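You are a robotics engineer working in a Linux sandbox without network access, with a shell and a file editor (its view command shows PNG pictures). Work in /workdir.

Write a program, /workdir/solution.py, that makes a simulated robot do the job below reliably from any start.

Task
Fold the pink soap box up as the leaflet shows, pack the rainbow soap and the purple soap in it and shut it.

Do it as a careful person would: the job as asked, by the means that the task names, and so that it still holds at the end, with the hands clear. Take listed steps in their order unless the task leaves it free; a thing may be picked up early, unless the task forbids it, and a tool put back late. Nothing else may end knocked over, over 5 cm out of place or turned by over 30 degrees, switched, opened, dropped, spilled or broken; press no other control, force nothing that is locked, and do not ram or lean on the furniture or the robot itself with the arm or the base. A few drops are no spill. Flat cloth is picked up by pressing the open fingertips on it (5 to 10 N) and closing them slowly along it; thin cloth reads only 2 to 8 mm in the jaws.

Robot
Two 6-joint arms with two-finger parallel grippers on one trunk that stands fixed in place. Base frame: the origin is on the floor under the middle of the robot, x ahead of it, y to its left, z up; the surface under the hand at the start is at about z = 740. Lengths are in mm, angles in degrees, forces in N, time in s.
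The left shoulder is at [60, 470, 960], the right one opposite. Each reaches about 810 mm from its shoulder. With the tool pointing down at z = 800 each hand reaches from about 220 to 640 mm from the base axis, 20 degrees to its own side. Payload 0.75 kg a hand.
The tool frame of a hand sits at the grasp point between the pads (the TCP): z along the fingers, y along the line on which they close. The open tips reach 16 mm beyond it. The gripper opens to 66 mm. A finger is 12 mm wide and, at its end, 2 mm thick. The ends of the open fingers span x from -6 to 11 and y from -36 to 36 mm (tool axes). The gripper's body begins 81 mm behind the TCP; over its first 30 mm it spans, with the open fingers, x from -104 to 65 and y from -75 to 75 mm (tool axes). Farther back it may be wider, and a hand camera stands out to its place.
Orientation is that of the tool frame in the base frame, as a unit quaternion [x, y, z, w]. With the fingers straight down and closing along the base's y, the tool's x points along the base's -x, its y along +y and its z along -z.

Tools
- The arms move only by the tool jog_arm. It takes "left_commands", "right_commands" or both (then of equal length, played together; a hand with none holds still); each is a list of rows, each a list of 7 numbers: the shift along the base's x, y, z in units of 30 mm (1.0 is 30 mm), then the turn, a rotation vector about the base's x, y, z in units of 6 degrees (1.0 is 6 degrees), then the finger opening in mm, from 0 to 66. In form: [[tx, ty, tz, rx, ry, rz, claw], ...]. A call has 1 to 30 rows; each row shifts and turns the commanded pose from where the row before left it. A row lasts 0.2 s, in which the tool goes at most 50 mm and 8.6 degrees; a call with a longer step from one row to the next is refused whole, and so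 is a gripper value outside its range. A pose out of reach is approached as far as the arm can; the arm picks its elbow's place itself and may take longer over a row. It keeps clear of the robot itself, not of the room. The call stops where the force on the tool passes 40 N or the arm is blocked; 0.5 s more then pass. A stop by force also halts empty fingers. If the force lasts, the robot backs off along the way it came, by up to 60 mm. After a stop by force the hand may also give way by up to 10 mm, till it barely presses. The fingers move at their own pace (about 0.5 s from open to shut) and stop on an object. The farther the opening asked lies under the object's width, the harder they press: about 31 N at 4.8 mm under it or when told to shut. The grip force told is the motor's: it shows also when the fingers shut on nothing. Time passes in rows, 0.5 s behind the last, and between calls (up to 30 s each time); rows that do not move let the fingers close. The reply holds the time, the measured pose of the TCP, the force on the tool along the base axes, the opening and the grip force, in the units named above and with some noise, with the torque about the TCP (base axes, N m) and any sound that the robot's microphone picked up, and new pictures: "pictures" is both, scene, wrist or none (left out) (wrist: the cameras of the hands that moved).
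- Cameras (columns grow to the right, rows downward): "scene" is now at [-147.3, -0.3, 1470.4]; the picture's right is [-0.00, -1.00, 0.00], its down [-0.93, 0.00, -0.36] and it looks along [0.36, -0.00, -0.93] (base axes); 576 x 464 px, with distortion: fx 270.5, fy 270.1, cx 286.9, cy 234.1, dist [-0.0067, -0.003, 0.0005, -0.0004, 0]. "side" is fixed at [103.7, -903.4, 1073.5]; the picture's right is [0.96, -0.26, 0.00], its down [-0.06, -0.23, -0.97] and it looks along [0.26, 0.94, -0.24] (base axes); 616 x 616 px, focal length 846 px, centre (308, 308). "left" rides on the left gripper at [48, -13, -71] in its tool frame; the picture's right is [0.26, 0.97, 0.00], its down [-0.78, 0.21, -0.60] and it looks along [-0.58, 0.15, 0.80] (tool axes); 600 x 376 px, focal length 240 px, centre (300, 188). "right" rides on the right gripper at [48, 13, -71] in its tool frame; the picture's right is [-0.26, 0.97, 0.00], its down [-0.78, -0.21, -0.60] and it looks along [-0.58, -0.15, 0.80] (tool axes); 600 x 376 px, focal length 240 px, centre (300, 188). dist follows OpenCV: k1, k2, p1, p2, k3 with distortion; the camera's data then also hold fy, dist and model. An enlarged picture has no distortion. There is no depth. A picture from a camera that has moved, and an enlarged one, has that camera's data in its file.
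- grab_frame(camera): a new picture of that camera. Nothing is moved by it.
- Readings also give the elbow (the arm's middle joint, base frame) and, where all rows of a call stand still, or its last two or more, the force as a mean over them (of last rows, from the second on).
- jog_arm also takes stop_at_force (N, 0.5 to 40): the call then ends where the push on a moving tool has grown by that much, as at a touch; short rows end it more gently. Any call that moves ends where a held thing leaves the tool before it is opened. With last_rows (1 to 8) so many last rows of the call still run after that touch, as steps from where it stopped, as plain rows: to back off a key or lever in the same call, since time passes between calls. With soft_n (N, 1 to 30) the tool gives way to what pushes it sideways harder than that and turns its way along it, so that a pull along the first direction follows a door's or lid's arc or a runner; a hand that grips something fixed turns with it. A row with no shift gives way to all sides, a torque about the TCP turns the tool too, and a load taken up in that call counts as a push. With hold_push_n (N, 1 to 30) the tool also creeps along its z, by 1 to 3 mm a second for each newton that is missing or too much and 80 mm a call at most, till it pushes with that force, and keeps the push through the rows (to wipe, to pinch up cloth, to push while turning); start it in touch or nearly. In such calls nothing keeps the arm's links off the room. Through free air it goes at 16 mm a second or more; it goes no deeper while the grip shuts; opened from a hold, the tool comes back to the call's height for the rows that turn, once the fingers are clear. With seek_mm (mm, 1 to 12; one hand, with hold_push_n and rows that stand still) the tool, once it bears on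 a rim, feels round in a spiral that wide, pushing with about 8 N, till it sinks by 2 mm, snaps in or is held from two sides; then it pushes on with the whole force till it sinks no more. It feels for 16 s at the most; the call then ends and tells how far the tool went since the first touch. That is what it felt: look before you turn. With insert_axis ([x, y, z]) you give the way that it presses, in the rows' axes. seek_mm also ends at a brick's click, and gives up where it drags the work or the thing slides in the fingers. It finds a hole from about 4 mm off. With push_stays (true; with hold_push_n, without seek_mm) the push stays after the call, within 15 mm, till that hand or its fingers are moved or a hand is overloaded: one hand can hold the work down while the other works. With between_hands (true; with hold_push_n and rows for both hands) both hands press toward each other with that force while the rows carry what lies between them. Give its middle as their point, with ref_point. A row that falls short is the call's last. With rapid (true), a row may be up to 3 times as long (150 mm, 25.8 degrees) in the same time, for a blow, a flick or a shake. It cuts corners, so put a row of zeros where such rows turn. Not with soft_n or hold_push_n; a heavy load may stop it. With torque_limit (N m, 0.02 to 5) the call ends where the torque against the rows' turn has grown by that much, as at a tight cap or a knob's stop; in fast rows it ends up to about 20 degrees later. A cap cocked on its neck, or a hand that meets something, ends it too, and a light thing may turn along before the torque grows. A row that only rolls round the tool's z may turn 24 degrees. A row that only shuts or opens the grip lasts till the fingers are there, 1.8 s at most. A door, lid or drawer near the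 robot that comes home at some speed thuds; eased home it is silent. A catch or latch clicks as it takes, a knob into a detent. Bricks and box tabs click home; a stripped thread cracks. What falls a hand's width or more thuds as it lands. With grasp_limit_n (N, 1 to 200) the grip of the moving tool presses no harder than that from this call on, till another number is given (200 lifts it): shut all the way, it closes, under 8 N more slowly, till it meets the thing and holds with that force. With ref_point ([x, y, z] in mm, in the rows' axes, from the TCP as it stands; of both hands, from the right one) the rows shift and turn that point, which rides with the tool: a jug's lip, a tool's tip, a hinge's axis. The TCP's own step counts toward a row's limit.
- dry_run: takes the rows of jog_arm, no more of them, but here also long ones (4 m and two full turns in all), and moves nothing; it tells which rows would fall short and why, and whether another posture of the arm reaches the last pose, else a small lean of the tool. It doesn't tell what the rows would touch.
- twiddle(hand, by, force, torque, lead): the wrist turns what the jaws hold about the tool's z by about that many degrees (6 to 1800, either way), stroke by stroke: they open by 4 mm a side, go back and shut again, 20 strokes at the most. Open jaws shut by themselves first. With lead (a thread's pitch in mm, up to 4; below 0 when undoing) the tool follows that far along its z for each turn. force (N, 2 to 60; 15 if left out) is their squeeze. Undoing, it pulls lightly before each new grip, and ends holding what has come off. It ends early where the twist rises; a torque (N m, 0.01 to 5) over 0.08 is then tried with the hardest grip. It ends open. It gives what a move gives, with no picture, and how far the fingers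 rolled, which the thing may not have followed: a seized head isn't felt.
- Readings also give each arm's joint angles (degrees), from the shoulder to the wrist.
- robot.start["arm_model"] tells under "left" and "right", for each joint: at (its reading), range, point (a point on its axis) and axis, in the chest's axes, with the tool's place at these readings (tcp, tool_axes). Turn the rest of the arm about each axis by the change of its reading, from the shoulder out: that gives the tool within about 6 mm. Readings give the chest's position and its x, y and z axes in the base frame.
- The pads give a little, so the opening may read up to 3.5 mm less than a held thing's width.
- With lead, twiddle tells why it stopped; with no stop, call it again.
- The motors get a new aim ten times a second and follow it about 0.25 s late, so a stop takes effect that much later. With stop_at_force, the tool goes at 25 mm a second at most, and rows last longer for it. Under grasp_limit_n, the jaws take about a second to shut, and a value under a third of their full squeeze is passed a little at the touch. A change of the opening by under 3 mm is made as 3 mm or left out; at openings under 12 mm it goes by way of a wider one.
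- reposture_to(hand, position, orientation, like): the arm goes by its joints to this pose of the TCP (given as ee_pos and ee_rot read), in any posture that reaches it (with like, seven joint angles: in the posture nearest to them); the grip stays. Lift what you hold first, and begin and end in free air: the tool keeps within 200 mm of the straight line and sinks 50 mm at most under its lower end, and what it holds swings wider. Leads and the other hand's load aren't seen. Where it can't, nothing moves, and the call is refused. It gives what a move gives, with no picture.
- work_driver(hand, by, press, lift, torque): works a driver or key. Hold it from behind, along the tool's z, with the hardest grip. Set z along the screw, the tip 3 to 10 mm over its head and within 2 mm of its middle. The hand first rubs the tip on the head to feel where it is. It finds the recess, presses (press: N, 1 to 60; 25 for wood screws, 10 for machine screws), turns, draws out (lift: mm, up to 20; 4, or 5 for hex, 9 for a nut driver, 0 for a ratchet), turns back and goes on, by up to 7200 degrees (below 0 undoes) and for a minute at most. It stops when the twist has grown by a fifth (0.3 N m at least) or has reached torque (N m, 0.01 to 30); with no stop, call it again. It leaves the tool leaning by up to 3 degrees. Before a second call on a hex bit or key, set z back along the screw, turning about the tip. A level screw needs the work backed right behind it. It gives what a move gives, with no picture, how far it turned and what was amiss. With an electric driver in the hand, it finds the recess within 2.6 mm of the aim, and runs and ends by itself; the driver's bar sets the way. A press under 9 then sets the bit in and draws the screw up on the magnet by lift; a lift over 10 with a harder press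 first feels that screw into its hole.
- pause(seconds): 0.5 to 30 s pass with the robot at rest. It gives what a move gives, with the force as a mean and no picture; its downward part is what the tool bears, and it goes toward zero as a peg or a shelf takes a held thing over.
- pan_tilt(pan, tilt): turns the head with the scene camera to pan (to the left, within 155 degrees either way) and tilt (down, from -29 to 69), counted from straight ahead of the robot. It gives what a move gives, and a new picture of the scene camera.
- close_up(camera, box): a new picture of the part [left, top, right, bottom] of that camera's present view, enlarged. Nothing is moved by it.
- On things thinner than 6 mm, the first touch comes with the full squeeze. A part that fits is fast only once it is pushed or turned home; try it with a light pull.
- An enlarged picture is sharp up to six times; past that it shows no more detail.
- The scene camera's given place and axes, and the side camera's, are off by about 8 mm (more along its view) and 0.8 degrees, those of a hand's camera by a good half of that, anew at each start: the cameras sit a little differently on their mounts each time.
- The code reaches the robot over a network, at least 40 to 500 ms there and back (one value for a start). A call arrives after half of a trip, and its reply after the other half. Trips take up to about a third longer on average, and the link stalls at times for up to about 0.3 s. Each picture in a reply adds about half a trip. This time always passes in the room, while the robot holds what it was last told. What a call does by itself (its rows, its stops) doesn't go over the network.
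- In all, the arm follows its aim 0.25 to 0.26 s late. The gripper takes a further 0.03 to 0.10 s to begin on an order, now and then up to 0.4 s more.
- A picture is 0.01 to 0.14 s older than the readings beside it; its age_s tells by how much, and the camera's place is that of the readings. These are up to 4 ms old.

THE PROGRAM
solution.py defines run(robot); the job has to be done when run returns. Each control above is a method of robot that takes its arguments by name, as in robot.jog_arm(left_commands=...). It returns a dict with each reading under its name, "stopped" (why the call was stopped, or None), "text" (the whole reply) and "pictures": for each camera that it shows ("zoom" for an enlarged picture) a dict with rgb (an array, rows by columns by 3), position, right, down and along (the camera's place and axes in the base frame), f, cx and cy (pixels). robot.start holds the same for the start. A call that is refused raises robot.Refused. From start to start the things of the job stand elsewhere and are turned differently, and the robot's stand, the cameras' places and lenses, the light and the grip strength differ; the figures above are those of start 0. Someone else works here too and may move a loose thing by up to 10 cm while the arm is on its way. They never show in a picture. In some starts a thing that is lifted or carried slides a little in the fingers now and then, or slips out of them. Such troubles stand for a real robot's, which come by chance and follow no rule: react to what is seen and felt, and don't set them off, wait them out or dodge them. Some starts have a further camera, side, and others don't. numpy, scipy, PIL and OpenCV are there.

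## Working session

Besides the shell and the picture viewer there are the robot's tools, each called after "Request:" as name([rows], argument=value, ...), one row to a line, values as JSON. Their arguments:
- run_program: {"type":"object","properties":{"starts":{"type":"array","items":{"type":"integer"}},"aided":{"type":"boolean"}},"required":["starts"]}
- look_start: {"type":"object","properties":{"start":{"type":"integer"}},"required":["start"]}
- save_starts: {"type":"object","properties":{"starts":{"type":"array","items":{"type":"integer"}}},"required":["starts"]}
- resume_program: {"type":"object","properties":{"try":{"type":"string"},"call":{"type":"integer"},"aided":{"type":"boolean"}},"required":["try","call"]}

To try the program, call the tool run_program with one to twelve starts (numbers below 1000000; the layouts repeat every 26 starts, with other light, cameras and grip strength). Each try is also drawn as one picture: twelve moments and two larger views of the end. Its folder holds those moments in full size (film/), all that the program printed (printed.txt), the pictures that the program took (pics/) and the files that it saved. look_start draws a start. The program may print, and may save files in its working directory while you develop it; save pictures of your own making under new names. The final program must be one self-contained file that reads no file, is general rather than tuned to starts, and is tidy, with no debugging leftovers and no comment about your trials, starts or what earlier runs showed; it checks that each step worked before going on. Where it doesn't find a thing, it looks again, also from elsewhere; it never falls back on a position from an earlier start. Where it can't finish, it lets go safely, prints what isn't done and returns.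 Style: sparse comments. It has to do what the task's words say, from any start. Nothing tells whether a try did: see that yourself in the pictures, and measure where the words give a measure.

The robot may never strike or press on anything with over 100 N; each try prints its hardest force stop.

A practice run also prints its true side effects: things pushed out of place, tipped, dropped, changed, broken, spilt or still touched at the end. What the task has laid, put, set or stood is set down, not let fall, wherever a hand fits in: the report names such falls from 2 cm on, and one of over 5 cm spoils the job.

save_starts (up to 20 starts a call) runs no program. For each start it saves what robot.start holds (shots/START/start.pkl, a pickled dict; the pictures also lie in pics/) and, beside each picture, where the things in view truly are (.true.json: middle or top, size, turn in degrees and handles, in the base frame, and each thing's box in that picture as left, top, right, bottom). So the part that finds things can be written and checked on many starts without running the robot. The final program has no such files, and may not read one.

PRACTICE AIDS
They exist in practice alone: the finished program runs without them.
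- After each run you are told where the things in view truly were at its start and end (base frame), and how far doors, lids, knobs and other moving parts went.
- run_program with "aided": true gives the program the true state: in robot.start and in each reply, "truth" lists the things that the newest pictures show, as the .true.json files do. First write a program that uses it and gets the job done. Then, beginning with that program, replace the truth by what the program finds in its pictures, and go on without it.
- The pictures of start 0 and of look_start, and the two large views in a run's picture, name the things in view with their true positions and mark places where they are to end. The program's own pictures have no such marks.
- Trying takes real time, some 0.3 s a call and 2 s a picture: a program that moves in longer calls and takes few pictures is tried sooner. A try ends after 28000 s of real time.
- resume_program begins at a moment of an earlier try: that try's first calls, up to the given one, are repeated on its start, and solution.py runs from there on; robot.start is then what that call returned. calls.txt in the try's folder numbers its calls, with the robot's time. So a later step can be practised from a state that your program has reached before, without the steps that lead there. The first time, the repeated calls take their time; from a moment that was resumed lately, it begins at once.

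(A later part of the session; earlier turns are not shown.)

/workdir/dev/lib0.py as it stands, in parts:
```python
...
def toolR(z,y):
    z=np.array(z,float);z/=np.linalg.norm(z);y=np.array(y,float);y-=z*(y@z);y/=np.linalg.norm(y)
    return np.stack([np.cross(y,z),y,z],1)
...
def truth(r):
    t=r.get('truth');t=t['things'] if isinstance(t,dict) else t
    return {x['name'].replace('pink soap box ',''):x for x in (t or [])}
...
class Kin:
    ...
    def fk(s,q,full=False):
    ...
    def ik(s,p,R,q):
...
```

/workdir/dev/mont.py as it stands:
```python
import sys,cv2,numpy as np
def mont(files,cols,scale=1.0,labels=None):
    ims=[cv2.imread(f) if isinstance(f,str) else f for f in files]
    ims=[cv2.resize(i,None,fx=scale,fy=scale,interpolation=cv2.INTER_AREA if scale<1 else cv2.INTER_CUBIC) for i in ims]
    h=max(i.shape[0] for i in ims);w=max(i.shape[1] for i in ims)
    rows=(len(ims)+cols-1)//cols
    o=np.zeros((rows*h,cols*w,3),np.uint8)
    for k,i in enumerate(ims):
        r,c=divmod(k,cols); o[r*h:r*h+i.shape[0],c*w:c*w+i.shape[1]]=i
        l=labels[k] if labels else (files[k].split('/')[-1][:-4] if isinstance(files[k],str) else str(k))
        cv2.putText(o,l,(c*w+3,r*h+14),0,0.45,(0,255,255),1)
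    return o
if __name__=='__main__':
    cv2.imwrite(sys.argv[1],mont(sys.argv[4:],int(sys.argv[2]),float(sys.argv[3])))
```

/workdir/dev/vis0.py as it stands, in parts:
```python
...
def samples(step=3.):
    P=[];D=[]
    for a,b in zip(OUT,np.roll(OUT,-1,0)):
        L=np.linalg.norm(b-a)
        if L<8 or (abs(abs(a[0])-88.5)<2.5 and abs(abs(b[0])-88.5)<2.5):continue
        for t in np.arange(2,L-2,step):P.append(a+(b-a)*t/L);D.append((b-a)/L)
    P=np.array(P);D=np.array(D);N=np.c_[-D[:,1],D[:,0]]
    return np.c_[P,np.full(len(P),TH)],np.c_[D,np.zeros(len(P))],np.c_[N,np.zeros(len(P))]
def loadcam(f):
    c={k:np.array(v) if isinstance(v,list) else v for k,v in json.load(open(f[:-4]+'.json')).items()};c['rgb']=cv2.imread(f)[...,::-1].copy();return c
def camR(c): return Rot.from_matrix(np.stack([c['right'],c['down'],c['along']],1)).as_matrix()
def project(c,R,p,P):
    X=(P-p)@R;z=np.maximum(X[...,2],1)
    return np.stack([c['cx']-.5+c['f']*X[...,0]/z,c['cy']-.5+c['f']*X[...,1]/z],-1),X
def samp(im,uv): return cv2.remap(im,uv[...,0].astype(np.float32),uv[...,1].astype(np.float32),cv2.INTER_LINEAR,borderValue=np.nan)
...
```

```bash
cd /workdir; cat > dev/a7.py <<'E'
exec(open('/workdir/dev/lib0.py').read());exec(open('/workdir/dev/vis0.py').read())
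import sys,glob
from scipy.optimize import least_squares
np.set_printoptions(precision=2,suppress=True,linewidth=170)
run=sys.argv[1];res,st=pickle.load(open(run+'/fit.pkl','rb'));log,_=pickle.load(open(run+'/log.pkl','rb'))
T=truth(st)['pink soap box'];c0=np.array(T['centre']);c0[2]=740
D=[];K={h:Kin(st,h) for h in('left','right')}
def grav(k,q):
    p,R,J,A,P=k.fk(q,True);ms=[(1,(P[1]+P[2])/2,.8),(2,(P[2]+P[4])/2,.9),(4,P[5],.3),(5,p-R[:,2]*100,.7)]
    return np.array([sum(A[i]@np.cross((x-P[i])/1000,[0,0,-9.8*m]) for j,x,m in ms if j>=i) for i in range(6)])
n=0
for h in K:
    F=sorted(glob.glob(run+f'/pics/*_{h}.png'))[1:];L=[l for l in log if l['h']==h];k=K[h];prev=(np.array([300,380*(1 if h=='left' else -1),1050.]),toolR([0,0,-1],[0,1,0]))
    for l,f in zip(L[::5],F):
        _,r,_,_,o=res[n];n+=1;c=loadcam(f)
        q,e=k.ik(np.array(r[h+'_ee_pos']),Rot.from_quat(r[h+'_ee_rot']).as_matrix(),np.radians(np.array(r[h+'_joint angles'])[k.IDX]))
        qa=k.ik(l['p'],l['R'],q)[0];qb=k.ik(l['p']*.9+.1*prev[0],Rot.from_rotvec(.1*Rot.from_matrix(prev[1]@l['R'].T).as_rotvec()).as_matrix()@l['R'],q)[0];prev=(l['p'],l['R'])
        tp,tR,_=k.fk(q);M=(tR.T@camR(c),tR.T@(c['position']-tp))
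        C=np.linalg.inv(o[5])*.3**2+np.diag([.3]*3+[np.radians(.1)]*3)**2
        D.append((h,q,o[0],o[1],np.linalg.cholesky(np.linalg.inv(C)).T,grav(k,q),M,np.tanh(np.degrees(qa-qb)/.3)))
def err(x):
    B=Rot.from_euler('z',T['yaw']+x[2],degrees=True).as_matrix();c=c0+[x[0],x[1],0];E=[]
    for h,q,R,p,S,g,M,d in D:
        y=x[3:36] if h=='left' else x[36:]
        tp,tR,_=K[h].fk(q+np.radians(y[:6]+y[12:18]*g+y[18:24]*np.tanh(g/.05)+y[24:30]*d))
        cR=tR@Rot.from_rotvec(np.radians(y[9:12])).as_matrix()@M[0];cp=tp+tR@(M[1]+y[6:9])+y[30:33]
        E.append(np.r_[B.T@(cp-c)-p,Rot.from_matrix(B.T@cR@R.T).as_rotvec()])
    return E
e=1e-3
for name,sg,sb,sd,so in(('offsets',e,e,e,e),('+dir',e,e,.5,e),('+base',e,e,e,3),('+sag',.3,.3,e,e),('all',.3,.3,.5,3)):
    pr=np.r_[.3,.3,.3,np.tile(np.r_[[2]*6,[3]*3,[.4]*3,[sg]*6,[sb]*6,[sd]*6,[so]*3],2)]
    f=lambda x:np.r_[np.concatenate([d[4]@e for d,e in zip(D,err(x))]),x/pr]
    s=least_squares(f,np.zeros(69),x_scale=pr);x=s.x;E=np.array(err(x))
    print(name,'cost',round(s.cost),'rms pos',E[:,:3].std(0),'rot',np.degrees(E[:,3:].std(0)),'box',x[:3])
    if name in('all','+dir'):
      for y in(x[3:36],x[36:]):print('  off',y[:6],'cam',y[6:12],'sag',y[12:18],'\n    lash',y[18:24],'dir',y[24:30],'base',y[30:])
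E
python3 dev/a7.py runs/006_start17
```

```text
offsets cost 686 rms pos [1.29 1.45 1.54] rot [0.36 0.28 0.25] box [-0.69 -1.03 -1.1 ]
+dir cost 547 rms pos [1.13 1.37 1.53] rot [0.33 0.24 0.21] box [-1.04 -0.88 -1.14]
  off [ 0.94  0.59 -0.49 -2.2  -0.67  2.55] cam [-5.67 -0.43  1.58 -0.04  0.15 -0.1 ] sag [-0.  0.  0.  0.  0.  0.] 
    lash [ 0.  0. -0.  0.  0. -0.] dir [-0.05 -0.15 -0.19 -0.12 -0.01 -0.08] base [0. 0. 0.]
  off [ 0.54  0.1  -0.1  -2.9   1.64  0.5 ] cam [ 2.   -3.01  2.67  0.03  0.36  0.05] sag [-0. -0. -0.  0.  0. -0.] 
    lash [-0.  0. -0.  0.  0. -0.] dir [-0.06 -0.18 -0.22 -0.24 -0.1  -0.23] base [0. 0. 0.]
+base cost 651 rms pos [1.35 1.34 1.57] rot [0.36 0.27 0.26] box [-0.04 -0.   -0.73]
+sag cost 599 rms pos [1.27 1.42 1.56] rot [0.33 0.25 0.24] box [-0.88 -0.84 -1.15]
all cost 465 rms pos [1.14 1.24 1.55] rot [0.32 0.22 0.22] box [-0.06 -0.   -0.77]
  off [ 0.64  1.21 -1.13 -2.19 -0.85  2.59] cam [-5.56 -0.46  3.16  0.08  0.03 -0.1 ] sag [-0.   -0.04  0.18  0.31  0.14 -0.  ] 
    lash [-0.    0.03 -0.03 -0.02  0.03 -0.  ] dir [-0.05 -0.15 -0.17 -0.13  0.01 -0.06] base [-1.05 -0.48  4.02]
  off [ 0.97  0.35 -1.65 -2.9   1.52  0.55] cam [ 2.37 -2.74  2.94  0.01  0.17  0.07] sag [ 0.   -0.08  0.57  0.58  0.24 -0.  ] 
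    lash [-0.    0.01 -0.04  0.02  0.01 -0.01] dir [-0.04 -0.15 -0.15 -0.17 -0.03 -0.22] base [ 7.05  0.58 -0.04]
```

```bash
cd /workdir; python3 - <<'E'
exec(open('/workdir/dev/lib0.py').read());exec(open('/workdir/dev/vis0.py').read())
import sys,glob;sys.path.insert(0,'/workdir/dev')
from mont import mont
np.set_printoptions(precision=2)
ims=[];S=[]
for s in range(26):
    st=pickle.load(open(f'shots/{s}/start.pkl','rb'));T={}
    for f in glob.glob(f'shots/{s}/pics/*.true.json'):
        for t in json.load(open(f))['things']: T[t['name']]=t
    c=st['pictures']['scene'];X,Y=np.meshgrid(np.arange(800,50,-2.5),np.arange(600,-500,-2.5),indexing='ij')
    uv,_=project(c,camR(c),c['position'],np.stack([X,Y,X*0+741],-1));im=samp(c['rgb'],uv)
    ims.append(im[...,::-1].copy())
    for cam in('scene','left'):
        c=st['pictures'][cam];f=np.log(cv2.blur(c['rgb'].astype(np.float32),(5,5))+8);m=f[...,0]+f[...,2]-2*f[...,1];t=f[...,0]-f[...,2]
        o=[]
        for P in(T['pink soap box']['centre'],np.add(T['pink soap box']['centre'],[90,-190,0])):
            u,v=project(c,camR(c),c['position'],np.array(P))[0].astype(int)
            o+=[m[v,u],t[v,u],np.exp(f[v,u,1])] if 0<=v<m.shape[0] and 0<=u<m.shape[1] else [np.nan]*3
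        S.append(o)
S=np.array(S);print(np.nanpercentile(S,[0,10,50,90,100],axis=0))
cv2.imwrite('dev/m.png',mont(ims,5,.78))
E
```

```text
[[  0.24   0.21 109.08  -0.28  -0.02  34.04]
 [  0.26   0.25 126.44  -0.15   0.05  54.35]
 [  0.3    0.36 148.3   -0.06   0.14 171.94]
 [  0.33   0.41 170.57   0.02   0.34 204.07]
 [  0.36   0.55 185.96   0.25   0.64 262.64]]
```

View /workdir/dev/m.png

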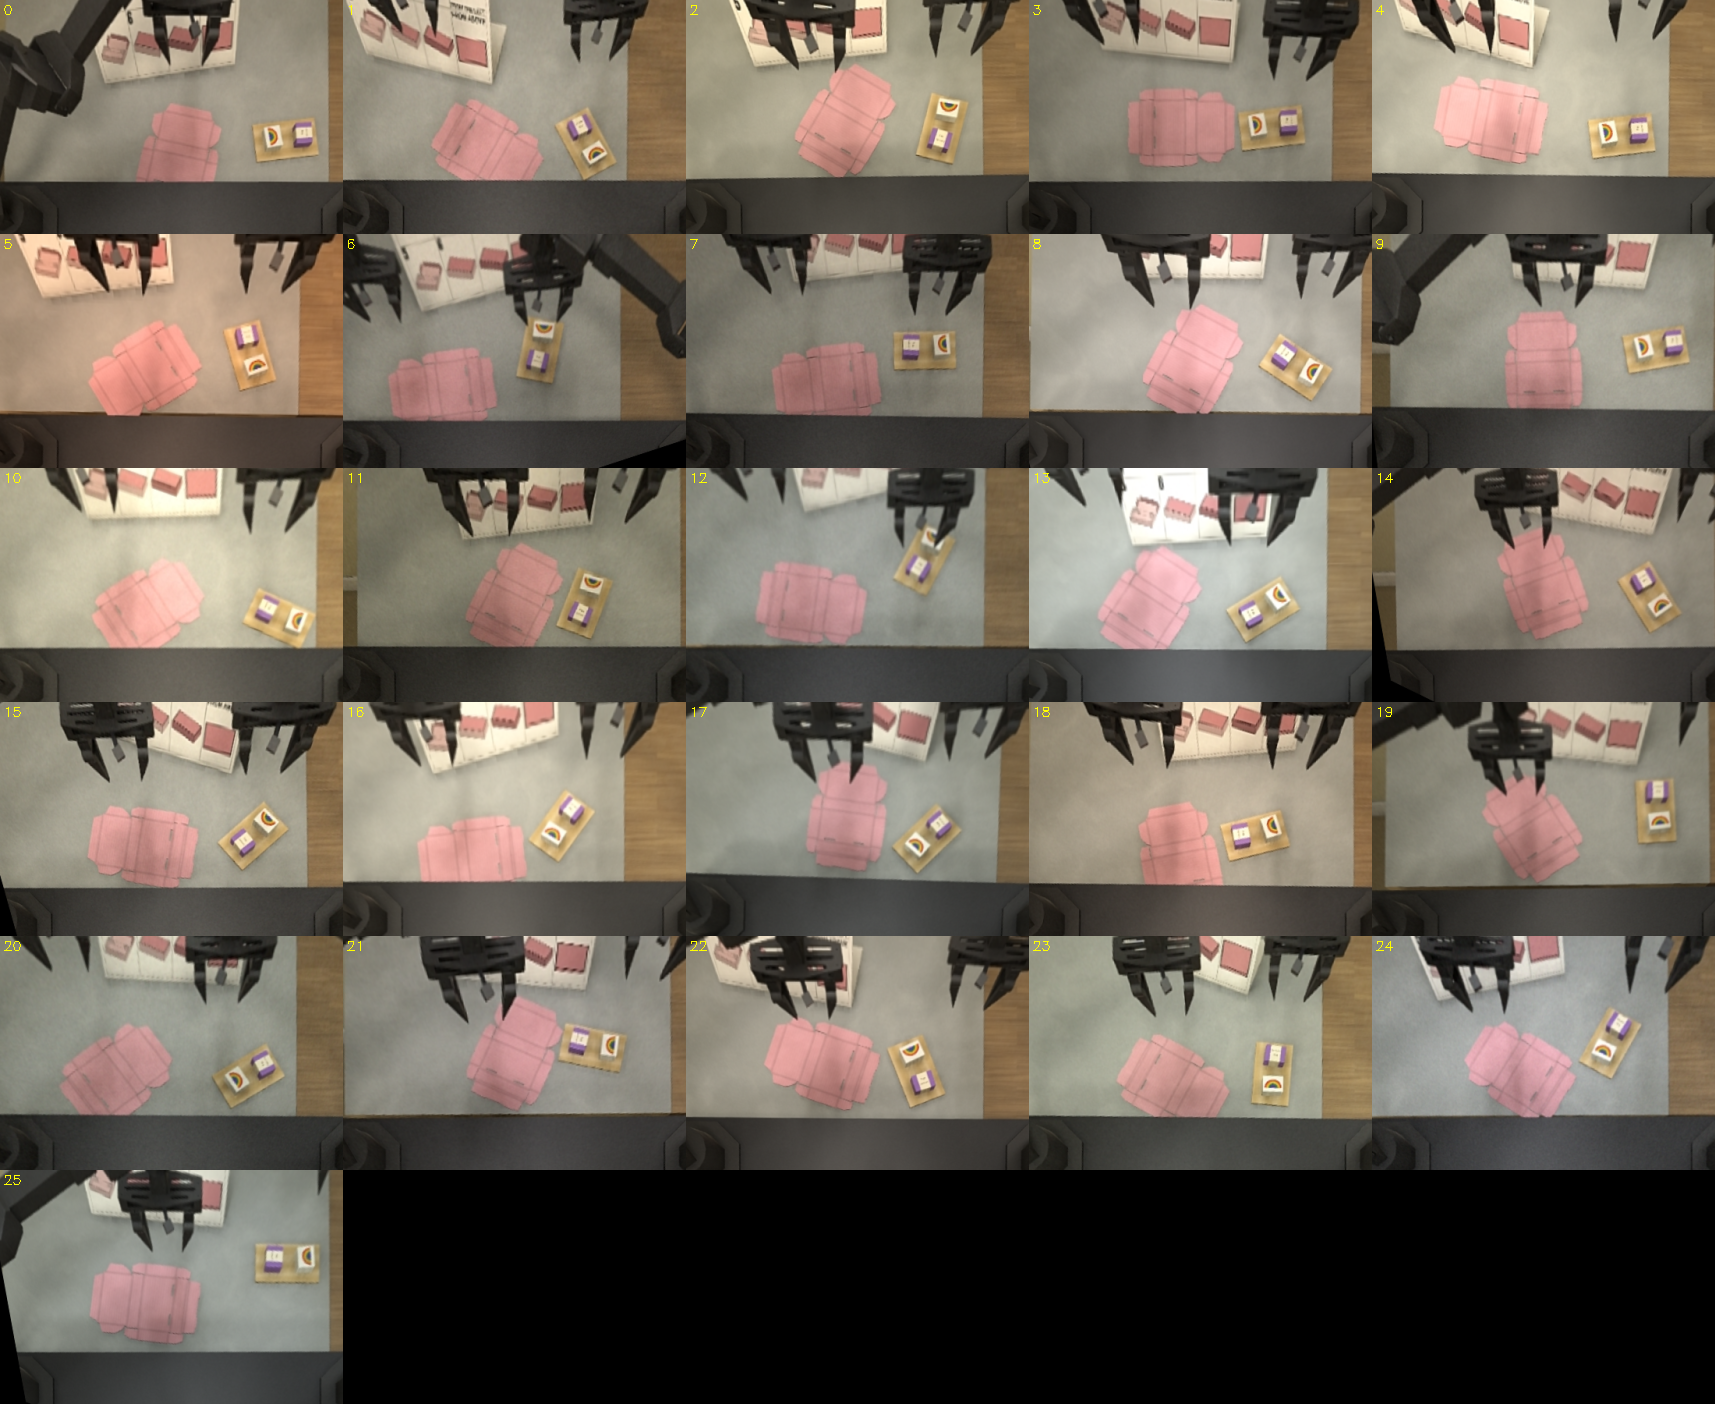

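```bash
cd /workdir; mkdir -p src; cat > src/a_core.py <<'E'
"""Folds the pink mailer box, packs both soaps and shuts the lid."""
import cv2
import numpy as np
from scipy.optimize import least_squares
from scipy.spatial.transform import Rotation

TABLE = 740.0
UP = np.array([0.0, 0.0, 1.0])
TIP = np.array([2.7, 0.0, 16.0])  # middle between the finger ends, tool frame


class Failed(Exception):
    pass


def vec(*v):
    return np.array(v, float)


def unit(v):
    return np.asarray(v, float) / np.linalg.norm(v)


def cross(a, b):
    return vec(a[1] * b[2] - a[2] * b[1], a[2] * b[0] - a[0] * b[2], a[0] * b[1] - a[1] * b[0])


def exp3(w):
    return cv2.Rodrigues(np.asarray(w, float))[0]


def log3(R):
    v = vec(R[2, 1] - R[1, 2], R[0, 2] - R[2, 0], R[1, 0] - R[0, 1]) / 2
    s, c = np.linalg.norm(v), (np.trace(R) - 1) / 2
    if c < -0.99:
        return Rotation.from_matrix(R).as_rotvec()
    return v if s < 1e-9 else v * np.arctan2(s, c) / s


def turn(axis, degrees):
    return exp3(unit(axis) * np.radians(degrees))


def wrap(degrees):
    return (degrees + 180) % 360 - 180


def sind(a):
    return np.sin(np.radians(a))


def cosd(a):
    return np.cos(np.radians(a))


class Pose:
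    def __init__(self, p, R=np.eye(3)):
        self.p, self.R = np.array(p, float), R

    def __mul__(self, other):
        return Pose(self.p + self.R @ other.p, self.R @ other.R)

    def __call__(self, points):
        return np.asarray(points, float) @ self.R.T + self.p

    def inv(self):
        return Pose(-self.R.T @ self.p, self.R.T)

    def shifted(self, *d):
        return Pose(self.p + np.ravel(d), self.R)

    def to(self, other):
        return np.r_[other.p - self.p, log3(other.R @ self.R.T)]

    def step(self, d):
        return Pose(self.p + d[:3], exp3(d[3:]) @ self.R)

    def swung(self, point, axis, degrees):
        R = turn(axis, degrees)
        return Pose(point + R @ (self.p - point), R @ self.R)

    @property
    def yaw(self):
        return np.degrees(np.arctan2(self.R[1, 0], self.R[0, 0]))


def flat_pose(x, y, yaw):
    return Pose([x, y, TABLE], turn(UP, yaw))


def aim(heading, lean, roll=0.0):
    """Tool axes for fingers that lean from straight down toward a heading.

    At roll 0 the jaws close crosswise to the heading, with the camera below the fingers.
    """
    return turn(UP, heading) @ turn((0, 1, 0), 180 - lean) @ turn(UP, roll)


class Arm:
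    """Kinematics, calibration and friction feed-forward of one arm. Poses are those of the finger ends."""

    JOINTS = [0, 1, 3, 4, 5, 6]
    BAND = np.radians([0.2, 0.55, 0.45, 0.15, 0.18, 0.15])
    BAND_PER_NM = np.radians([0, 0.075, 0, 0, 0, 0])
    SAG_PER_NM = np.radians([0, 0.17, 0.085, 0, 0, 0])
    STIFFNESS = vec(140, 260, 230, 60, 60, 30)
    # joint zeros, link lag, link sag (degrees), camera shift (mm), camera turn (degrees)
    CAL_MEAN = np.r_[np.zeros(6), -0.05, -0.15, -0.15, -0.12, -0.05, -0.1, np.zeros(8)]
    CAL_SD = np.r_[1, 1, 1, 2.5, 2.5, 2.5, np.full(6, 0.05), 0.06, 0.15, np.full(3, 4.0), np.full(3, 0.35)]

    def __init__(self, start, name):
        model, chest = start["arm_model"][name], np.array(start["chest position"])
        self.name, self.sign = name, 1 if name == "left" else -1
        self.zero = np.radians(model["at"])[self.JOINTS]
        self.limits = np.radians(model["range"])[self.JOINTS]
        self.points = np.array(model["point"])[self.JOINTS] + chest
        self.axes = np.array([unit(model["axis"][j]) for j in self.JOINTS])
        axes = Rotation.from_matrix(np.array(model["tool_axes"]).T).as_matrix()
        self.home = Pose(model["tcp"] + chest, axes)
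        self.cal = self.CAL_MEAN.copy()
        self.side = np.zeros(6)
        self.read(start)
        self.claw = 66.0
        self.restart()

    def read(self, reply):
        get = lambda key: np.array(reply[f"{self.name}_{key}"], float)
        tcp = Pose(get("ee_pos"), Rotation.from_quat(get("ee_rot")).as_matrix())
        self.q = self.ik(tcp, np.radians(get("joint angles"))[self.JOINTS])[0]
        self.force, self.width = get("ft_force"), float(get("gripper_width"))

    def restart(self):
        """Takes the present state for the commanded one; the filter finds what is off."""
        self.goal, self.load = self.q.copy(), np.zeros(3)
        self.sent = self.fk(self.q - self.SAG_PER_NM * self.gravity(self.q))[0]
        self.trim = np.zeros(18)  # offset of the command, friction band, local rest
        self.trim_cov = np.diag(np.r_[2, 2, 6, np.radians([0.7] * 3 + [0.1, 0.2, 0.1] + [0.06] * 9)] ** 2)

    def fk(self, q):
        R, t, axes, points = np.eye(3), np.zeros(3), [], []
        for axis, point, angle in zip(self.axes, self.points, q - self.zero):
            axes.append(R @ axis)
            points.append(R @ point + t)
            R = R @ exp3(axis * angle)
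            t = points[-1] - R @ point
        return Pose(t, R) * self.home, np.array(axes), np.array(points)

    def jacobian(self, q, offset=np.zeros(3)):
        tcp, axes, points = self.fk(q)
        return tcp, np.r_[np.cross(axes, tcp(offset) - points).T, axes.T]

    def ik(self, tcp, q):
        weight = vec(1, 1, 1, 200, 200, 200)
        for _ in range(40):
            now, J = self.jacobian(q)
            error, J = now.to(tcp) * weight, J * weight[:, None]
            if np.linalg.norm(error) < 0.02:
                break
            d = np.linalg.solve(J.T @ J + 4 * np.eye(6), J.T @ error)
            q = np.clip(q + d * min(1, 0.3 / np.abs(d).max()), *self.limits.T)
        return q, np.linalg.norm(error)

    def gravity(self, q):
        tcp, axes, p = self.fk(q)
        fore = 0.9 * (p[2] + p[4]) / 2 + 0.3 * p[5] + 0.7 * tcp((0, 0, -100))
        moments = fore + 0.8 * (p[1] + p[2]) / 2 - 2.7 * p[1], fore - 1.9 * p[2]
        return vec(0, *[-0.0098 * axes[j + 1] @ cross(m, UP) for j, m in enumerate(moments)], 0, 0, 0)

    def slack(self, gravity, side, cal):
        sag = vec(0, cal[12] * (gravity[1] - 7.5), cal[13] * (gravity[2] - 4), 0, 0, 0)
        return np.radians(cal[:6] + cal[6:12] * side + sag)

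    def true_tcp(self, q, side, cal):
        return self.fk(q + self.slack(self.gravity(q), side, cal))[0]

    @property
    def pose(self):
        return self.true_tcp(self.q, self.side, self.cal) * Pose(TIP)

    @property
    def target(self):
        return self.true_tcp(self.goal, self.side, self.cal) * Pose(TIP)

    def camera(self, mount, q=None, side=None, cal=None):
        q, side, cal = (self.q, self.side, self.cal) if q is None else (q, side, cal)
        return self.true_tcp(q, side, cal) * mount.step(np.r_[cal[14:17], np.radians(cal[17:])])

    def trim_matrix(self, q, side):
        tcp, J = self.jacobian(q)
        weight = vec(1, 1, 1, 200, 200, 200)
        J = J * weight[:, None]
        inverse = np.linalg.solve(J.T @ J + 400 * np.eye(6), J.T) * weight
        return np.c_[inverse[:, :3], inverse[:, 3:] @ tcp.R, np.diag(side), np.eye(6)]

    def motor_aim(self, q, side, load):
        g = self.gravity(q)
        push = self.jacobian(q, TIP)[1][:3].T @ load / 1000 / self.STIFFNESS
        band = self.BAND + self.BAND_PER_NM * np.abs(g)
        return q + band * side - self.SAG_PER_NM * g + push + self.trim_matrix(q, side) @ self.trim

    def learn(self, moved):
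        """After a move through free air, what is left of the error trims the feed-forward."""
        drift = np.radians(0.1) * min(1.0, np.abs(moved).max() / 0.3 + 0.2)
        self.trim_cov[12:, 12:] += np.eye(6) * drift ** 2
        sliding = np.abs(self.side) > 0.99
        if sliding.any():
            H = self.trim_matrix(self.goal, self.side)[sliding]
            gain = self.trim_cov @ H.T @ np.linalg.inv(H @ self.trim_cov @ H.T + np.eye(len(H)) * np.radians(0.07) ** 2)
            self.trim += gain @ np.clip((self.goal - self.q)[sliding], -0.03, 0.03)
            self.trim_cov -= gain @ H @ self.trim_cov

    def trace(self, poses, speed):
        """Link angles along straight lines through the poses, with the index of the pose that each leads to."""
        now, path = self.target, []
        q = self.goal + self.slack(self.gravity(self.goal), self.side, self.cal)
        for index, pose in enumerate(poses):
            d = now.to(pose)
            n = int(np.ceil(max(np.linalg.norm(d[:3]) / speed, np.linalg.norm(d[3:]) / min(0.1, speed / 90), 1e-3)))
            for k in range(1, n + 1):
                q, miss = self.ik(now.step(d * k / n) * Pose(-TIP), q)
                if miss > 3:
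                    raise Failed(f"the {self.name} hand can't reach {pose.p.round()}")
                path.append((q, index))
            now = pose
        return path

    def row(self, q):
        tcp = self.fk(q)[0]
        d, self.sent = self.sent.to(tcp), tcp
        n = int(max(np.linalg.norm(d[:3]) / 48, np.degrees(np.linalg.norm(d[3:])) / 8.4)) + 1
        return [[*map(float, d[:3] / 30 / n), *map(float, np.degrees(d[3:]) / 6 / n), float(self.claw)]] * n

    def rows(self, path, claw, load):
        rows = []
        link = self.goal + self.slack(self.gravity(self.goal), self.side, self.cal)
        load0, load1 = self.load, self.load if load is None else np.array(load, float)
        self.claw = self.claw if claw is None else claw
        for k, (q, _) in enumerate(path):
            side = np.clip(self.side + (q - link) / np.radians(0.05), -1, 1)
            # Joints that turn back are first taken across their dead band.
            if np.abs(side - self.side)[:3].max() > 1 and np.abs(q - link).max() < 0.04:
                here = link - self.slack(self.gravity(self.goal), side, self.cal)
                rows += self.row(self.motor_aim(here, side, self.load))
            self.side, link = side, q
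            self.load = load0 + (load1 - load0) * (k + 1) / len(path)
            self.goal = q - self.slack(self.gravity(self.goal), side, self.cal)
            rows += self.row(self.motor_aim(self.goal, side, self.load))
        return rows


class Rig:
    def __init__(self, robot):
        self.robot = robot
        self.left, self.right = Arm(robot.start, "left"), Arm(robot.start, "right")
        self.arms = self.left, self.right

    def send(self, rows):
        length = max(map(len, rows.values()))
        for arm, own in rows.items():
            own += [[0.0] * 6 + [float(arm.claw)]] * (length - len(own))
        for k in range(0, length, 30):
            reply = self.robot.jog_arm(**{f"{arm.name}_commands": own[k:k + 30] for arm, own in rows.items()})
            for arm in self.arms:
                arm.read(reply)
            if reply["stopped"]:
                for arm in rows:
                    arm.restart()
                raise Failed(f"a move was stopped: {reply['stopped']}")
        return reply

    def move(self, arm, *poses, speed=25.0, claw=None, load=None, free=False):
        """Speed is in mm a row; load is the force to exert, free tells that nothing is touched."""
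        before = arm.goal
        reply = self.send({arm: arm.rows(arm.trace(poses or [arm.target], speed), claw, load)})
        if free:
            arm.learn(arm.goal - before)
        return reply

    def settle(self, arm, pose, tolerance=0.8):
        for _ in range(3):
            if np.linalg.norm(arm.pose.p - pose.p) < tolerance:
                break
            arm.goal = arm.q.copy()
            self.move(arm, pose, speed=4, free=True)

    def grab(self, camera):
        return View(self.robot.grab_frame(camera=camera)["pictures"][camera])
E
cat > src/b_vision.py <<'E'


class View:
    def __init__(self, picture):
        self.rgb, self.f = picture["rgb"], picture["f"]
        self.centre = vec(picture["cx"], picture["cy"]) - 0.5
        axes = np.stack([picture["right"], picture["down"], picture["along"]], 1)
        self.pose = Pose(picture["position"], Rotation.from_matrix(axes).as_matrix())
        smooth = cv2.GaussianBlur(self.rgb.astype(np.float32), (0, 0), 0.7)
        self.light = smooth.mean(2)
        self.red = smooth[..., 0] + smooth[..., 2] - 2 * smooth[..., 1]
        r, g, b = np.moveaxis(np.log(cv2.blur(smooth, (3, 3)) + 8), 2, 0)
        self.magenta, self.warm = r + b - 2 * g, r - b
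        self.pink = (self.magenta > 0.15) & (self.warm > 0.05) & (self.light > 40)

    def pixels(self, local):
        return self.centre + self.f * local[..., :2] / np.maximum(local[..., 2:], 1)

    def project(self, points):
        return self.pixels(self.pose.inv()(points))

    def on_level(self, uv, z):
        ray = self.pose.R @ np.r_[(uv - self.centre) / self.f, 1]
        return self.pose.p + ray * (z - self.pose.p[2]) / ray[2]


def sample(image, uv):
    uv = uv.astype(np.float32)
    return cv2.remap(image.astype(np.float32), uv[..., 0], uv[..., 1], cv2.INTER_LINEAR, borderValue=np.nan)


def finger_corners(view, light, mount):
    """The two end corners of each open finger, from a picture with a light ground behind them."""
    found = []
    for y in (-33, 33):
        uv = view.pixels(mount.inv()(TIP + [[5, y, 0], [-5, y, 0], [0, y, -16]]))
        u, v = uv[:2].mean(0).astype(int) - 50
        patch = cv2.resize(light[v:v + 100, u:u + 100], None, fx=4, fy=4, interpolation=cv2.INTER_CUBIC)
        dark, bright = np.percentile(patch, [5, 65])
        _, labels, stats, _ = cv2.connectedComponentsWithStats((patch < dark + 0.45 * (bright - dark)).astype(np.uint8))
        points = (np.argwhere(labels == 1 + stats[1:, 4].argmax())[:, ::-1] + 0.5) / 4 - 0.5 + (u, v)
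        along = unit(uv[0] - uv[1])
        out = vec(along[1], -along[0])
        out *= np.sign(out @ (uv[0] - uv[2]))
        for direction in (out + 0.9 * along, out - 0.3 * along):
            reach = points @ direction
            found.append(points[reach > reach.max() - 0.25].mean(0))
    return np.array(found)


# The blank in its own frame: x along the box, y toward the lid, origin under the middle of the floor.
CARD = 2.6
RIM = [(65.8, 208.1), (77.3, 180.5), (82.6, 180.5), (82.6, 173.5), (110.4, 163.1), (110.4, 124.6), (103.2, 110.4),
       (95.3, 100), (83.1, 93.6), (82.6, 87.6), (86.5, 87.6), (90.1, 92.3), (111, 92.3), (120.9, 73), (120.9, 48.2),
       (122.7, 48.2), (122.7, -48.2), (120.9, -48.2), (120.9, -73.3), (111, -93), (90.1, -93), (87, -88), (84, -88),
       (81.1, -127.8), (65.1, -127.8), (63.3, -130.4), (31.9, -130.4), (30.2, -127.8)]
OUTLINE = np.array(RIM + [(-x, y) for x, y in RIM[::-1]])


def edge_samples(polygon, step=3.0, z=CARD):
    """Points along a clockwise polygon, with the edge's direction and its outward normal."""
    rows = []
    for a, b in zip(polygon, np.roll(polygon, -1, 0)):
        length, (dx, dy) = np.linalg.norm(b - a), unit(b - a)
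        if length > 8:
            rows += [(*(a + t * vec(dx, dy)), z, dx, dy, 0, -dy, dx, 0) for t in np.arange(2, length - 2, step)]
    return np.array(rows).reshape(-1, 3, 3)


def top_view(view, image, z, cell):
    x, y = np.meshgrid(np.arange(0, 800, cell), np.arange(-600, 600, cell), indexing="ij")
    return sample(image, view.project(np.stack([x, y, np.full_like(x, z)], -1)))


def find_blank(view, cell=3.0):
    """Rough pose of the flat blank by matching its outline; dark parts may hide it."""
    bright = np.percentile(view.light, 75)
    score = np.where(view.pink, 1.0, np.where(view.light < 0.5 * bright, 0.0, -1.0))
    top = np.nan_to_num(top_view(view, score, TABLE + CARD, cell))
    half = int(235 / cell)
    top = np.pad(top, half)
    best = (0.0, None)
    for yaw in range(-180, 180, 3):
        shape = np.zeros((2 * half + 1, 2 * half + 1), np.float32)
        corners = OUTLINE @ turn(UP, yaw)[:2, :2].T / cell + half
        cv2.fillPoly(shape, [np.round(corners[:, ::-1] * 16).astype(np.int32)], 1, shift=4)
        margin = cv2.dilate(shape, np.ones((9, 9))) - shape
        match = cv2.matchTemplate(top, shape - margin, cv2.TM_CCORR) / shape.sum()
        i, j = np.unravel_index(match.argmax(), match.shape)
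        if match[i, j] > best[0]:
            best = (match[i, j], flat_pose(i * cell, j * cell - 600, yaw))
    return best


def match_edges(view, placed, samples, reach):
    """Where the card ends, searched across each edge. Placed is the model's pose in the camera frame."""
    local = placed(samples[:, 0])
    uv = view.pixels(local)
    tangent = view.pixels(local + 0.1 * samples[:, 1] @ placed.R.T) - uv
    normal = np.c_[-tangent[:, 1], tangent[:, 0]] / (np.linalg.norm(tangent, axis=1)[:, None] + 1e-9)
    normal *= np.sign(((view.pixels(local + 0.1 * samples[:, 2] @ placed.R.T) - uv) * normal).sum(1))[:, None]
    steps = np.arange(-reach - 6, reach + 6.1, 0.5)
    line = uv[:, None] + normal[:, None] * steps[:, None]
    red, light, pink = (sample(image, line) for image in (view.red, view.light, view.pink))
    bright = light[:, 10:-14] - light[:, 14:-10]
    drop = red[:, 10:-14] - red[:, 14:-10] + 0.3 * np.maximum(bright, 0)
    clean = (pink[:, 6:-18] > 0.5) & (pink[:, 24:] < 0.5) & (light[:, 24:] > 0.45 * light[:, 6:-18])
    drop = np.where(clean & np.isfinite(drop), drop, 0)
    i, j = np.arange(len(uv)), drop.argmax(1).clip(1, drop.shape[1] - 2)
    before, peak, after = drop[i, j - 1], drop[i, j], drop[i, j + 1]
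    shift = steps[12:-12][j] + 0.5 * np.clip((after - before) / (2 * (2 * peak - before - after) + 1e-6), -0.5, 0.5)
    return uv + normal * shift[:, None], normal, (peak > 8) & (local[:, 2] > 20)


def fit_edges(view, guess, samples, spread, reaches=(30, 20, 12, 8, 5, 3, 3)):
    """Refines a world pose. Gives it, the number of edge points that agree, and their information."""
    pose, prior = guess, np.diag(1 / np.r_[spread[:3], np.radians(spread[3:])] ** 2)
    to_camera = view.pose.inv()
    for reach in reaches:
        seen, normal, valid = match_edges(view, to_camera * pose, samples, reach)
        if valid.sum() < 15:
            return guess, 0, np.zeros((6, 6))
        seen, normal = seen[valid], normal[valid]
        for _ in range(4):
            world = pose(samples[valid, 0])
            local = to_camera(world)
            error = ((view.pixels(local) - seen) * normal).sum(1)
            slope = view.f / local[:, 2:] * np.c_[normal, -(normal * local[:, :2]).sum(1) / local[:, 2]] @ view.pose.R.T
            J = np.c_[slope, np.cross(world - pose.p, slope)]
            weight = 1 / (1 + (error / max(0.6, reach / 5)) ** 2) / max(1, reach / 4) ** 2
            information = J.T @ (J * weight[:, None])
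            pose = pose.step(-np.linalg.solve(information + prior, J.T @ (weight * error) + prior @ guess.to(pose)))
    return pose, int((np.abs(error) < 1).sum()), information
E
cat > dev/t_find.py <<'E'
exec(open('/workdir/src/a_core.py').read()+open('/workdir/src/b_vision.py').read())
import pickle,json,glob,time
np.set_printoptions(precision=1,suppress=True,linewidth=170)
o=[]
for s in range(26):
    st=pickle.load(open(f'/workdir/shots/{s}/start.pkl','rb'));T={}
    for f in glob.glob(f'/workdir/shots/{s}/pics/*.true.json'):
        for t in json.load(open(f))['things']: T[t['name']]=t
    b=T['pink soap box'];t=time.time();v=View(st['pictures']['scene']);sc,p=find_blank(v)
    o.append(np.r_[sc*100,p.p[:2]-b['centre'][:2],wrap(p.yaw-b['yaw'])])
print(np.array(o).T.round(0),time.time()-t)
a=Arm(st,'left');t=time.time();r=a.rows(a.trace([Pose([350,100,800],aim(-60,30))],10),None,None);print(len(r),time.time()-t,aim(0,0),aim(0,45))
E
python3 dev/t_find.py
```

```text
[[ 65.  99. 117. 113. 111. 114. 103. 103. 114. 103.  64. 105. 114. 113. 110. 112.  87. 108.  74. 109. 110. 116. 118.  98. 115. 115.]
 [ -7.   2.  12.  -1.  19.  -3. -18.  -3.   6.  17.   2.   1.   4.   5.  -2. -17.   2.  14.  -7. -19.   6.   1.   2.  -6.  -5.  -4.]
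 [ -8. -13.   3. -20.   8. -10.  -1.  -9.  -7.  -5.  -8.  12.  -6.   4.  -7.  12.  -8. -10.   6. -31.   7.  -3.   2.   4.  -5.  -1.]
 [  0.   0.   1.   0.  -1.  -2.   1.  -2.   1.   0.  -3.   0.  -1.   0.   2.   0.   0.  -3.   1.   1.  -1.   0.   0.  -2.  -1.   1.]] 0.3448517322540283
18 0.023513317108154297 [[-1.  0.  0.]
 [ 0.  1.  0.]
 [-0.  0. -1.]] [[-0.7  0.   0.7]
 [ 0.   1.   0. ]
 [-0.7  0.  -0.7]]
```

```bash
cd /workdir; cat > src/c_calib.py <<'E'


def camera_mount(arm, view):
    return arm.fk(arm.q)[0].inv() * view.pose


def reachable(arm, pose):
    q, miss = arm.ik(pose * Pose(-TIP), arm.goal)
    return miss < 1 and q[2] > 0.3 and abs(q[4]) > 0.3


def viewpoint(arm, point, R, distance):
    """A pose from which the hand's camera sees the point clear of the fingers."""
    pose = Pose(point - R @ (vec(45, 0, -87) + distance * unit((-0.35, 0, 1))), R)
    pose.p[2] = max(pose.p[2], TABLE + 90)
    pose.p[0] = np.clip(pose.p[0], 270, 450)
    for _ in range(25):
        if reachable(arm, pose):
            return pose
        pose = pose.shifted(0, 10 * arm.sign, 0)
    return None


def calibrate(rig, blank):
    """Fits joint zeros and camera mounts of both arms to pictures of the blank. Gives the blank's pose."""
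    samples, shots, fingers = edge_samples(OUTLINE), [], []
    for arm in rig.arms:
        s, views = arm.sign, []
        for heading, lean, roll in ((50, 5, 0), (90, 35, 0), (90, 40, 80), (100, 20, 30), (10, 30, 0),
                                    (10, 35, -70), (50, 40, -80), (60, 10, 50)):
            pose = viewpoint(arm, blank((0, 20, 0)), aim(-s * heading, lean, -s * roll), 230)
            if pose is None:
                continue
            rig.move(arm, pose, speed=35, claw=66, free=True)
            view = rig.grab(arm.name)
            views.append(view)
            found, count, information = fit_edges(view, blank, samples, vec(20, 20, 10, 4, 4, 5),
                                                  (45, 30, 20, 12, 8, 5, 3, 3))
            if count > 90:
                spread = np.linalg.inv(information + 1e-4 * np.eye(6)) * 0.4 ** 2
                spread += np.diag(np.r_[[0.7] * 3, np.radians([0.15] * 3)] ** 2)
                shots.append((arm, arm.q, arm.side, camera_mount(arm, view), view.pose.inv() * found,
                              np.linalg.cholesky(np.linalg.inv(spread)).T))
        mount = camera_mount(arm, view)
        fingers.append((view, mount, finger_corners(view, np.percentile([v.light for v in views], 80, axis=0), mount)))
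        rig.move(arm, rest_pose(arm), speed=40, free=True)
    corners = TIP + [[x, y, 0] for y in (-33, 33) for x in (5, -5)]

    def unpack(x):
        cals = [Arm.CAL_MEAN + Arm.CAL_SD * part for part in np.split(x[3:], 2)]
        return flat_pose(blank.p[0] + x[0], blank.p[1] + x[1], blank.yaw + x[2] / 3), dict(zip(rig.arms, cals))

    def errors(x):
        pose, cals = unpack(x)
        parts = [weight @ pose.to(arm.camera(mount, q, side, cals[arm]) * seen)
                 for arm, q, side, mount, seen, weight in shots]
        for cal, (view, mount, seen) in zip(cals.values(), fingers):
            camera = mount.step(np.r_[cal[14:17], np.radians(cal[17:])])
            parts.append((view.pixels(camera.inv()(corners)) - seen).ravel() / 0.5)
        return np.concatenate(parts + [x[3:]])

    fit = least_squares(errors, np.zeros(3 + 2 * len(Arm.CAL_SD)), loss="soft_l1", f_scale=2.5)
    pose, cals = unpack(fit.x)
    for arm in rig.arms:
        arm.cal = cals[arm]
    LOG("calib", len(shots), fit.cost, pose.p, pose.yaw, [a.cal for a in rig.arms], fit.fun[6 * len(shots):][:16])  #DEV
    return pose


def rest_pose(arm):
    return Pose([300, 330 * arm.sign, 940], aim(-30 * arm.sign, 10))


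def look(rig, arm):
    """A picture from the hand's camera, placed by the calibrated arm."""
    view = rig.grab(arm.name)
    view.pose = arm.camera(camera_mount(arm, view))
    return view
E
cat > dev/harness.py <<'E'


import pickle, base64, traceback
np.set_printoptions(precision=1, suppress=True, linewidth=200)
_LOG = []
class Proxy:
    def __init__(s, robot, n):
        s._r, s.n, s.start, s.Refused, s.truth, s.t = robot, n, robot.start, robot.Refused, {}, 0
        s.note(robot.start)
    def note(s, r):
        t = r.get('truth'); t = t['things'] if isinstance(t, dict) else t
        s.t = r.get('t', s.t)
        if t and r.get('pictures'): s.truth = {x['name'].replace('pink soap box ', ''): x for x in t}
    def __getattr__(s, name):
        def call(**k):
            s.n += 1
            r = getattr(s._r, name)(**k); s.note(r); s.last = r
            return r
        return call
PX = None
def fmt(a):
    if isinstance(a, (float, np.floating)): return f'{a:.1f}'
    if isinstance(a, (list, tuple)): return '[' + ' '.join(map(fmt, a)) + ']'
    if isinstance(a, dict): return '{' + ' '.join(f'{k}:{fmt(v)}' for k, v in a.items()) + '}'
    return str(a)
def LOG(*a):
    with open('log.txt', 'a') as f: f.write(f'#{PX.n} ' + ' '.join(map(fmt, a)) + '\n')
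def short(n): return ''.join(w[0] for w in n.split()).upper() if n not in ('lid',) else 'LID'
def TRUTH(tag='', cam=None):
    if cam: PX.grab_frame(camera=cam)
    T = PX.truth; b = T.get('pink soap box')
    LOG(tag, 'T', {short(n): x['now'] for n, x in T.items() if abs(x.get('now', 0)) > 0.9}, b and [*b['centre'], b['yaw'], b['tilt']])
def ZOOM(cam, P, half):
    c = CAMS[cam]; v = View(c); u = v.project(np.array(P, float)); r = v.f * half / v.pose.inv()(P)[2]
    H, W = c['rgb'].shape[:2]; a = H / W; u = np.clip(u, [r, r * a], [W - r, H - r * a])
    return PX.close_up(camera=cam, box=[float(u[0] - r), float(u[1] - r * a), float(u[0] + r), float(u[1] + r * a)])
CAMS = {}
def enc(o):
    if isinstance(o, Pose): return ('Pose', o.p, o.R)
    if isinstance(o, Arm): return ('Arm', o.name)
    if isinstance(o, dict): return {k: enc(v) for k, v in o.items()}
    if isinstance(o, list): return [enc(v) for v in o]
    return o
def dec(o, rig=None):
    if isinstance(o, tuple) and o and isinstance(o[0], str) and o[0] == 'Pose': return Pose(o[1], o[2])
    if isinstance(o, tuple) and o and isinstance(o[0], str) and o[0] == 'Arm': return getattr(rig, o[1])
    if isinstance(o, dict): return {k: dec(v, rig) for k, v in o.items()}
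    if isinstance(o, list): return [dec(v, rig) for v in o]
    return o
def CHECK(name, job):
    rig = job.rig
    cams = {k: {**v, 'rgb': v['rgb'].shape} for k, v in CAMS.items()}
    pickle.dump((PX.n, [enc(a.__dict__) for a in rig.arms], enc({k: v for k, v in job.__dict__.items() if k != 'rig'}), cams), open(f'ck_{name}.pkl', 'wb'))
    LOG('checkpoint', name, 't', PX.t)
def run(robot):
    global PX
    if RESUME:
        n, arms, state, cams = pickle.loads(base64.b64decode(RESUME))
        PX = Proxy(robot, n); rig = Rig.__new__(Rig); rig.robot = PX
        rig.left, rig.right = rig.arms = [Arm.__new__(Arm), Arm.__new__(Arm)]
        for a, d in zip(rig.arms, arms): a.__dict__.update(dec(d))
        CAMS.update({k: {**v, 'rgb': np.zeros(v['rgb'], np.uint8)} for k, v in cams.items()})
        job = Job(rig); job.__dict__.update(dec(state, rig))
    else:
        PX = Proxy(robot, 0); job = Job(Rig(PX)); CAMS.update({k: v for k, v in robot.start['pictures'].items() if k in ('side', 'scene')})
    try:
        experiment(job)
    except Exception:
        LOG(traceback.format_exc()[-900:]); print('EXC')
E
cat > dev/build.py <<'E'
import sys,glob,base64,pickle,os
src=''.join(open(f).read() for f in sorted(glob.glob('/workdir/src/*.py')))
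if 'class Job' not in src: src+='\n\nclass Job:\n    def __init__(s,rig): s.rig=rig\n'
ck=open(sys.argv[2],'rb').read() if len(sys.argv)>2 else b''
open('/workdir/solution.py','w').write(src+open('/workdir/dev/harness.py').read()+open(sys.argv[1]).read()+f'\nRESUME={base64.b64encode(ck)!r}\n')
compile(open('/workdir/solution.py').read(),'s','exec')
if ck: print('resume call',pickle.loads(ck)[0])
E
cat > dev/x1.py <<'E'
def experiment(job):
    rig=job.rig;L,R=rig.arms
    for a in rig.arms: rig.move(a,rest_pose(a),speed=40,free=True)
    score,blank=find_blank(rig.grab('scene'))
    job.box=calibrate(rig,blank);TRUTH('cal')
    CHECK('cal',job)
    B=job.box
    # stiffness and height by touch
    for a,x in((L,-30),(R,30)):
        for hd,ln in((50,10),(90,35)):
            p=Pose(B((x,0,CARD)),aim(-hd*a.sign,ln))
            rig.move(a,p.shifted(0,0,25),claw=0,free=True);LOG('err',a.pose.p-a.target.p)
            rig.move(a,p.shifted(0,0,8),speed=5,free=True);LOG('err',a.pose.p-a.target.p,a.force)
            for z in(4,2,0,-2):
                rig.move(a,p.shifted(0,0,z),speed=2);LOG(z,'at',a.pose.p-p.p,a.force)
            for F in((0,0,-10),(0,0,-20),(6,0,-20),(0,6,-20),(0,0,-20)):
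                rig.move(a,load=F);LOG(F,'at',a.pose.p-p.p,a.force)
            rig.move(a,p.shifted(0,0,25),load=(0,0,0))
        rig.move(a,rest_pose(a),speed=40,free=True)
    TRUTH('end','scene')
E
python3 dev/build.py dev/x1.py
```

```text
(no output)
```

Request:
run_program(starts=[9], aided=true)

```text
start 9: the program ran to its end; ended at 118 s after 84 calls; force stops 0; side effects: none; picture: runs/008_start9/film.png
truly, at the start (base frame, mm): pink soap box middle [322.0, 53.0, 741.0], turned -87.0 degrees; rainbow soap middle [406.0, -261.0, 758.0], turned -165.0 degrees; pink soap box inside top [323.0, 53.0, 743.0], turned -87.0 degrees; purple soap middle [424.0, -355.0, 758.0], turned -172.0 degrees; soap board middle [415.0, -308.0, 743.0], turned -169.0 degrees; pink soap box right front ear middle [256.0, -54.0, 741.0], turned to 0.0 degrees (shut 90.0, open 0.0); pink soap box front wall middle [252.0, 50.0, 741.0], turned to -0.0 degrees (shut 90.0, open 0.0); pink soap box right side middle [326.0, -52.0, 741.0], turned to 0.0 degrees (shut 90.0, open 0.0); pink soap box wall top middle [231.0, 49.0, 741.0], turned to -0.0 degrees (shut 90.0, open 0.0); pink soap box inner wall middle [210.0, 48.0, 741.0], turned to -0.0 degrees (shut 90.0, open 0.0); pink soap box right back ear middle [395.0, -48.0, 741.0], turned to 0.0 degrees (shut 90.0, open 0.0); pink soap box back wall middle [391.0, 56.0, 741.0], turned to -0.0 degrees (shut 90.0, open 0.0); pink soap box left front ear middle [247.0, 154.0, 741.0], turned to 0.0 degrees (shut 90.0, open 0.0); pink soap box left side middle [317.0, 158.0, 741.0], turned to 0.0 degrees (shut 90.0, open 0.0); pink soap box right lid wing middle [462.0, -36.0, 741.0], turned to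 0.0 degrees (shut 90.0, open 0.0); pink soap box lid middle [456.0, 59.0, 741.0], turned to -0.0 degrees (shut 90.0, open 0.0)
truly, at the end (base frame, mm): pink soap box middle [310.0, 50.0, 741.0], turned -87.0 degrees; rainbow soap middle [406.0, -261.0, 758.0], turned -165.0 degrees; pink soap box inside top [312.0, 50.0, 743.0], turned -87.0 degrees; purple soap middle [424.0, -355.0, 758.0], turned -172.0 degrees; soap board middle [415.0, -308.0, 743.0], turned -169.0 degrees; pink soap box left side middle [306.0, 154.0, 742.0], turned to 0.2 degrees (shut 90.0, open 0.0); pink soap box left front ear middle [236.0, 151.0, 742.0], turned to 0.0 degrees (shut 90.0, open 0.0); pink soap box left back ear middle [375.0, 157.0, 742.0], turned to 0.2 degrees (shut 90.0, open 0.0); pink soap box left lid wing middle [443.0, 150.0, 742.0], turned to 0.0 degrees (shut 90.0, open 0.0); pink soap box right side middle [315.0, -55.0, 742.0], turned to 0.2 degrees (shut 90.0, open 0.0); pink soap box right front ear middle [245.0, -58.0, 742.0], turned to 0.0 degrees (shut 90.0, open 0.0); pink soap box right back ear middle [384.0, -52.0, 742.0], turned to 0.2 degrees (shut 90.0, open 0.0); pink soap box front wall middle [241.0, 47.0, 742.0], turned to 0.1 degrees (shut 90.0, open 0.0); pink soap box back wall middle [380.0, 53.0, 742.0], turned to 0.0 degrees (shut 90.0, open 0.0); pink soap box wall top middle [219.0, 46.0, 742.0], turned to -0.0 degrees (shut 90.0, open 0.0); pink soap box inner wall middle [198.0, 45.0, 742.0], turned to -0.0 degrees (shut 90.0, open 0.0)
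truly, parts that move: pink soap box right front ear turns from 90 (shut) to 0 (open) degrees: 0 at the start, 0 to 0 on the way, 0 at the end; pink soap box front wall turns from 90 (shut) to 0 (open) degrees: -0 at the start, -0 to 0.1 on the way, 0.1 at the end; pink soap box right side turns from 90 (shut) to 0 (open) degrees: 0 at the start, 0 to 0.2 on the way, 0.2 at the end; pink soap box wall top turns from 90 (shut) to 0 (open) degrees: -0 at the start, -0 to -0 on the way, -0 at the end; pink soap box inner wall turns from 90 (shut) to 0 (open) degrees: -0 at the start, -0 to -0 on the way, -0 at the end; pink soap box right back ear turns from 90 (shut) to 0 (open) degrees: 0 at the start, 0 to 0.2 on the way, 0.2 at the end; pink soap box back wall turns from 90 (shut) to 0 (open) degrees: -0 at the start, -0 to 0.2 on the way, 0 at the end; pink soap box left front ear turns from 90 (shut) to 0 (open) degrees: 0 at the start, 0 to 0 on the way, 0 at the end
```

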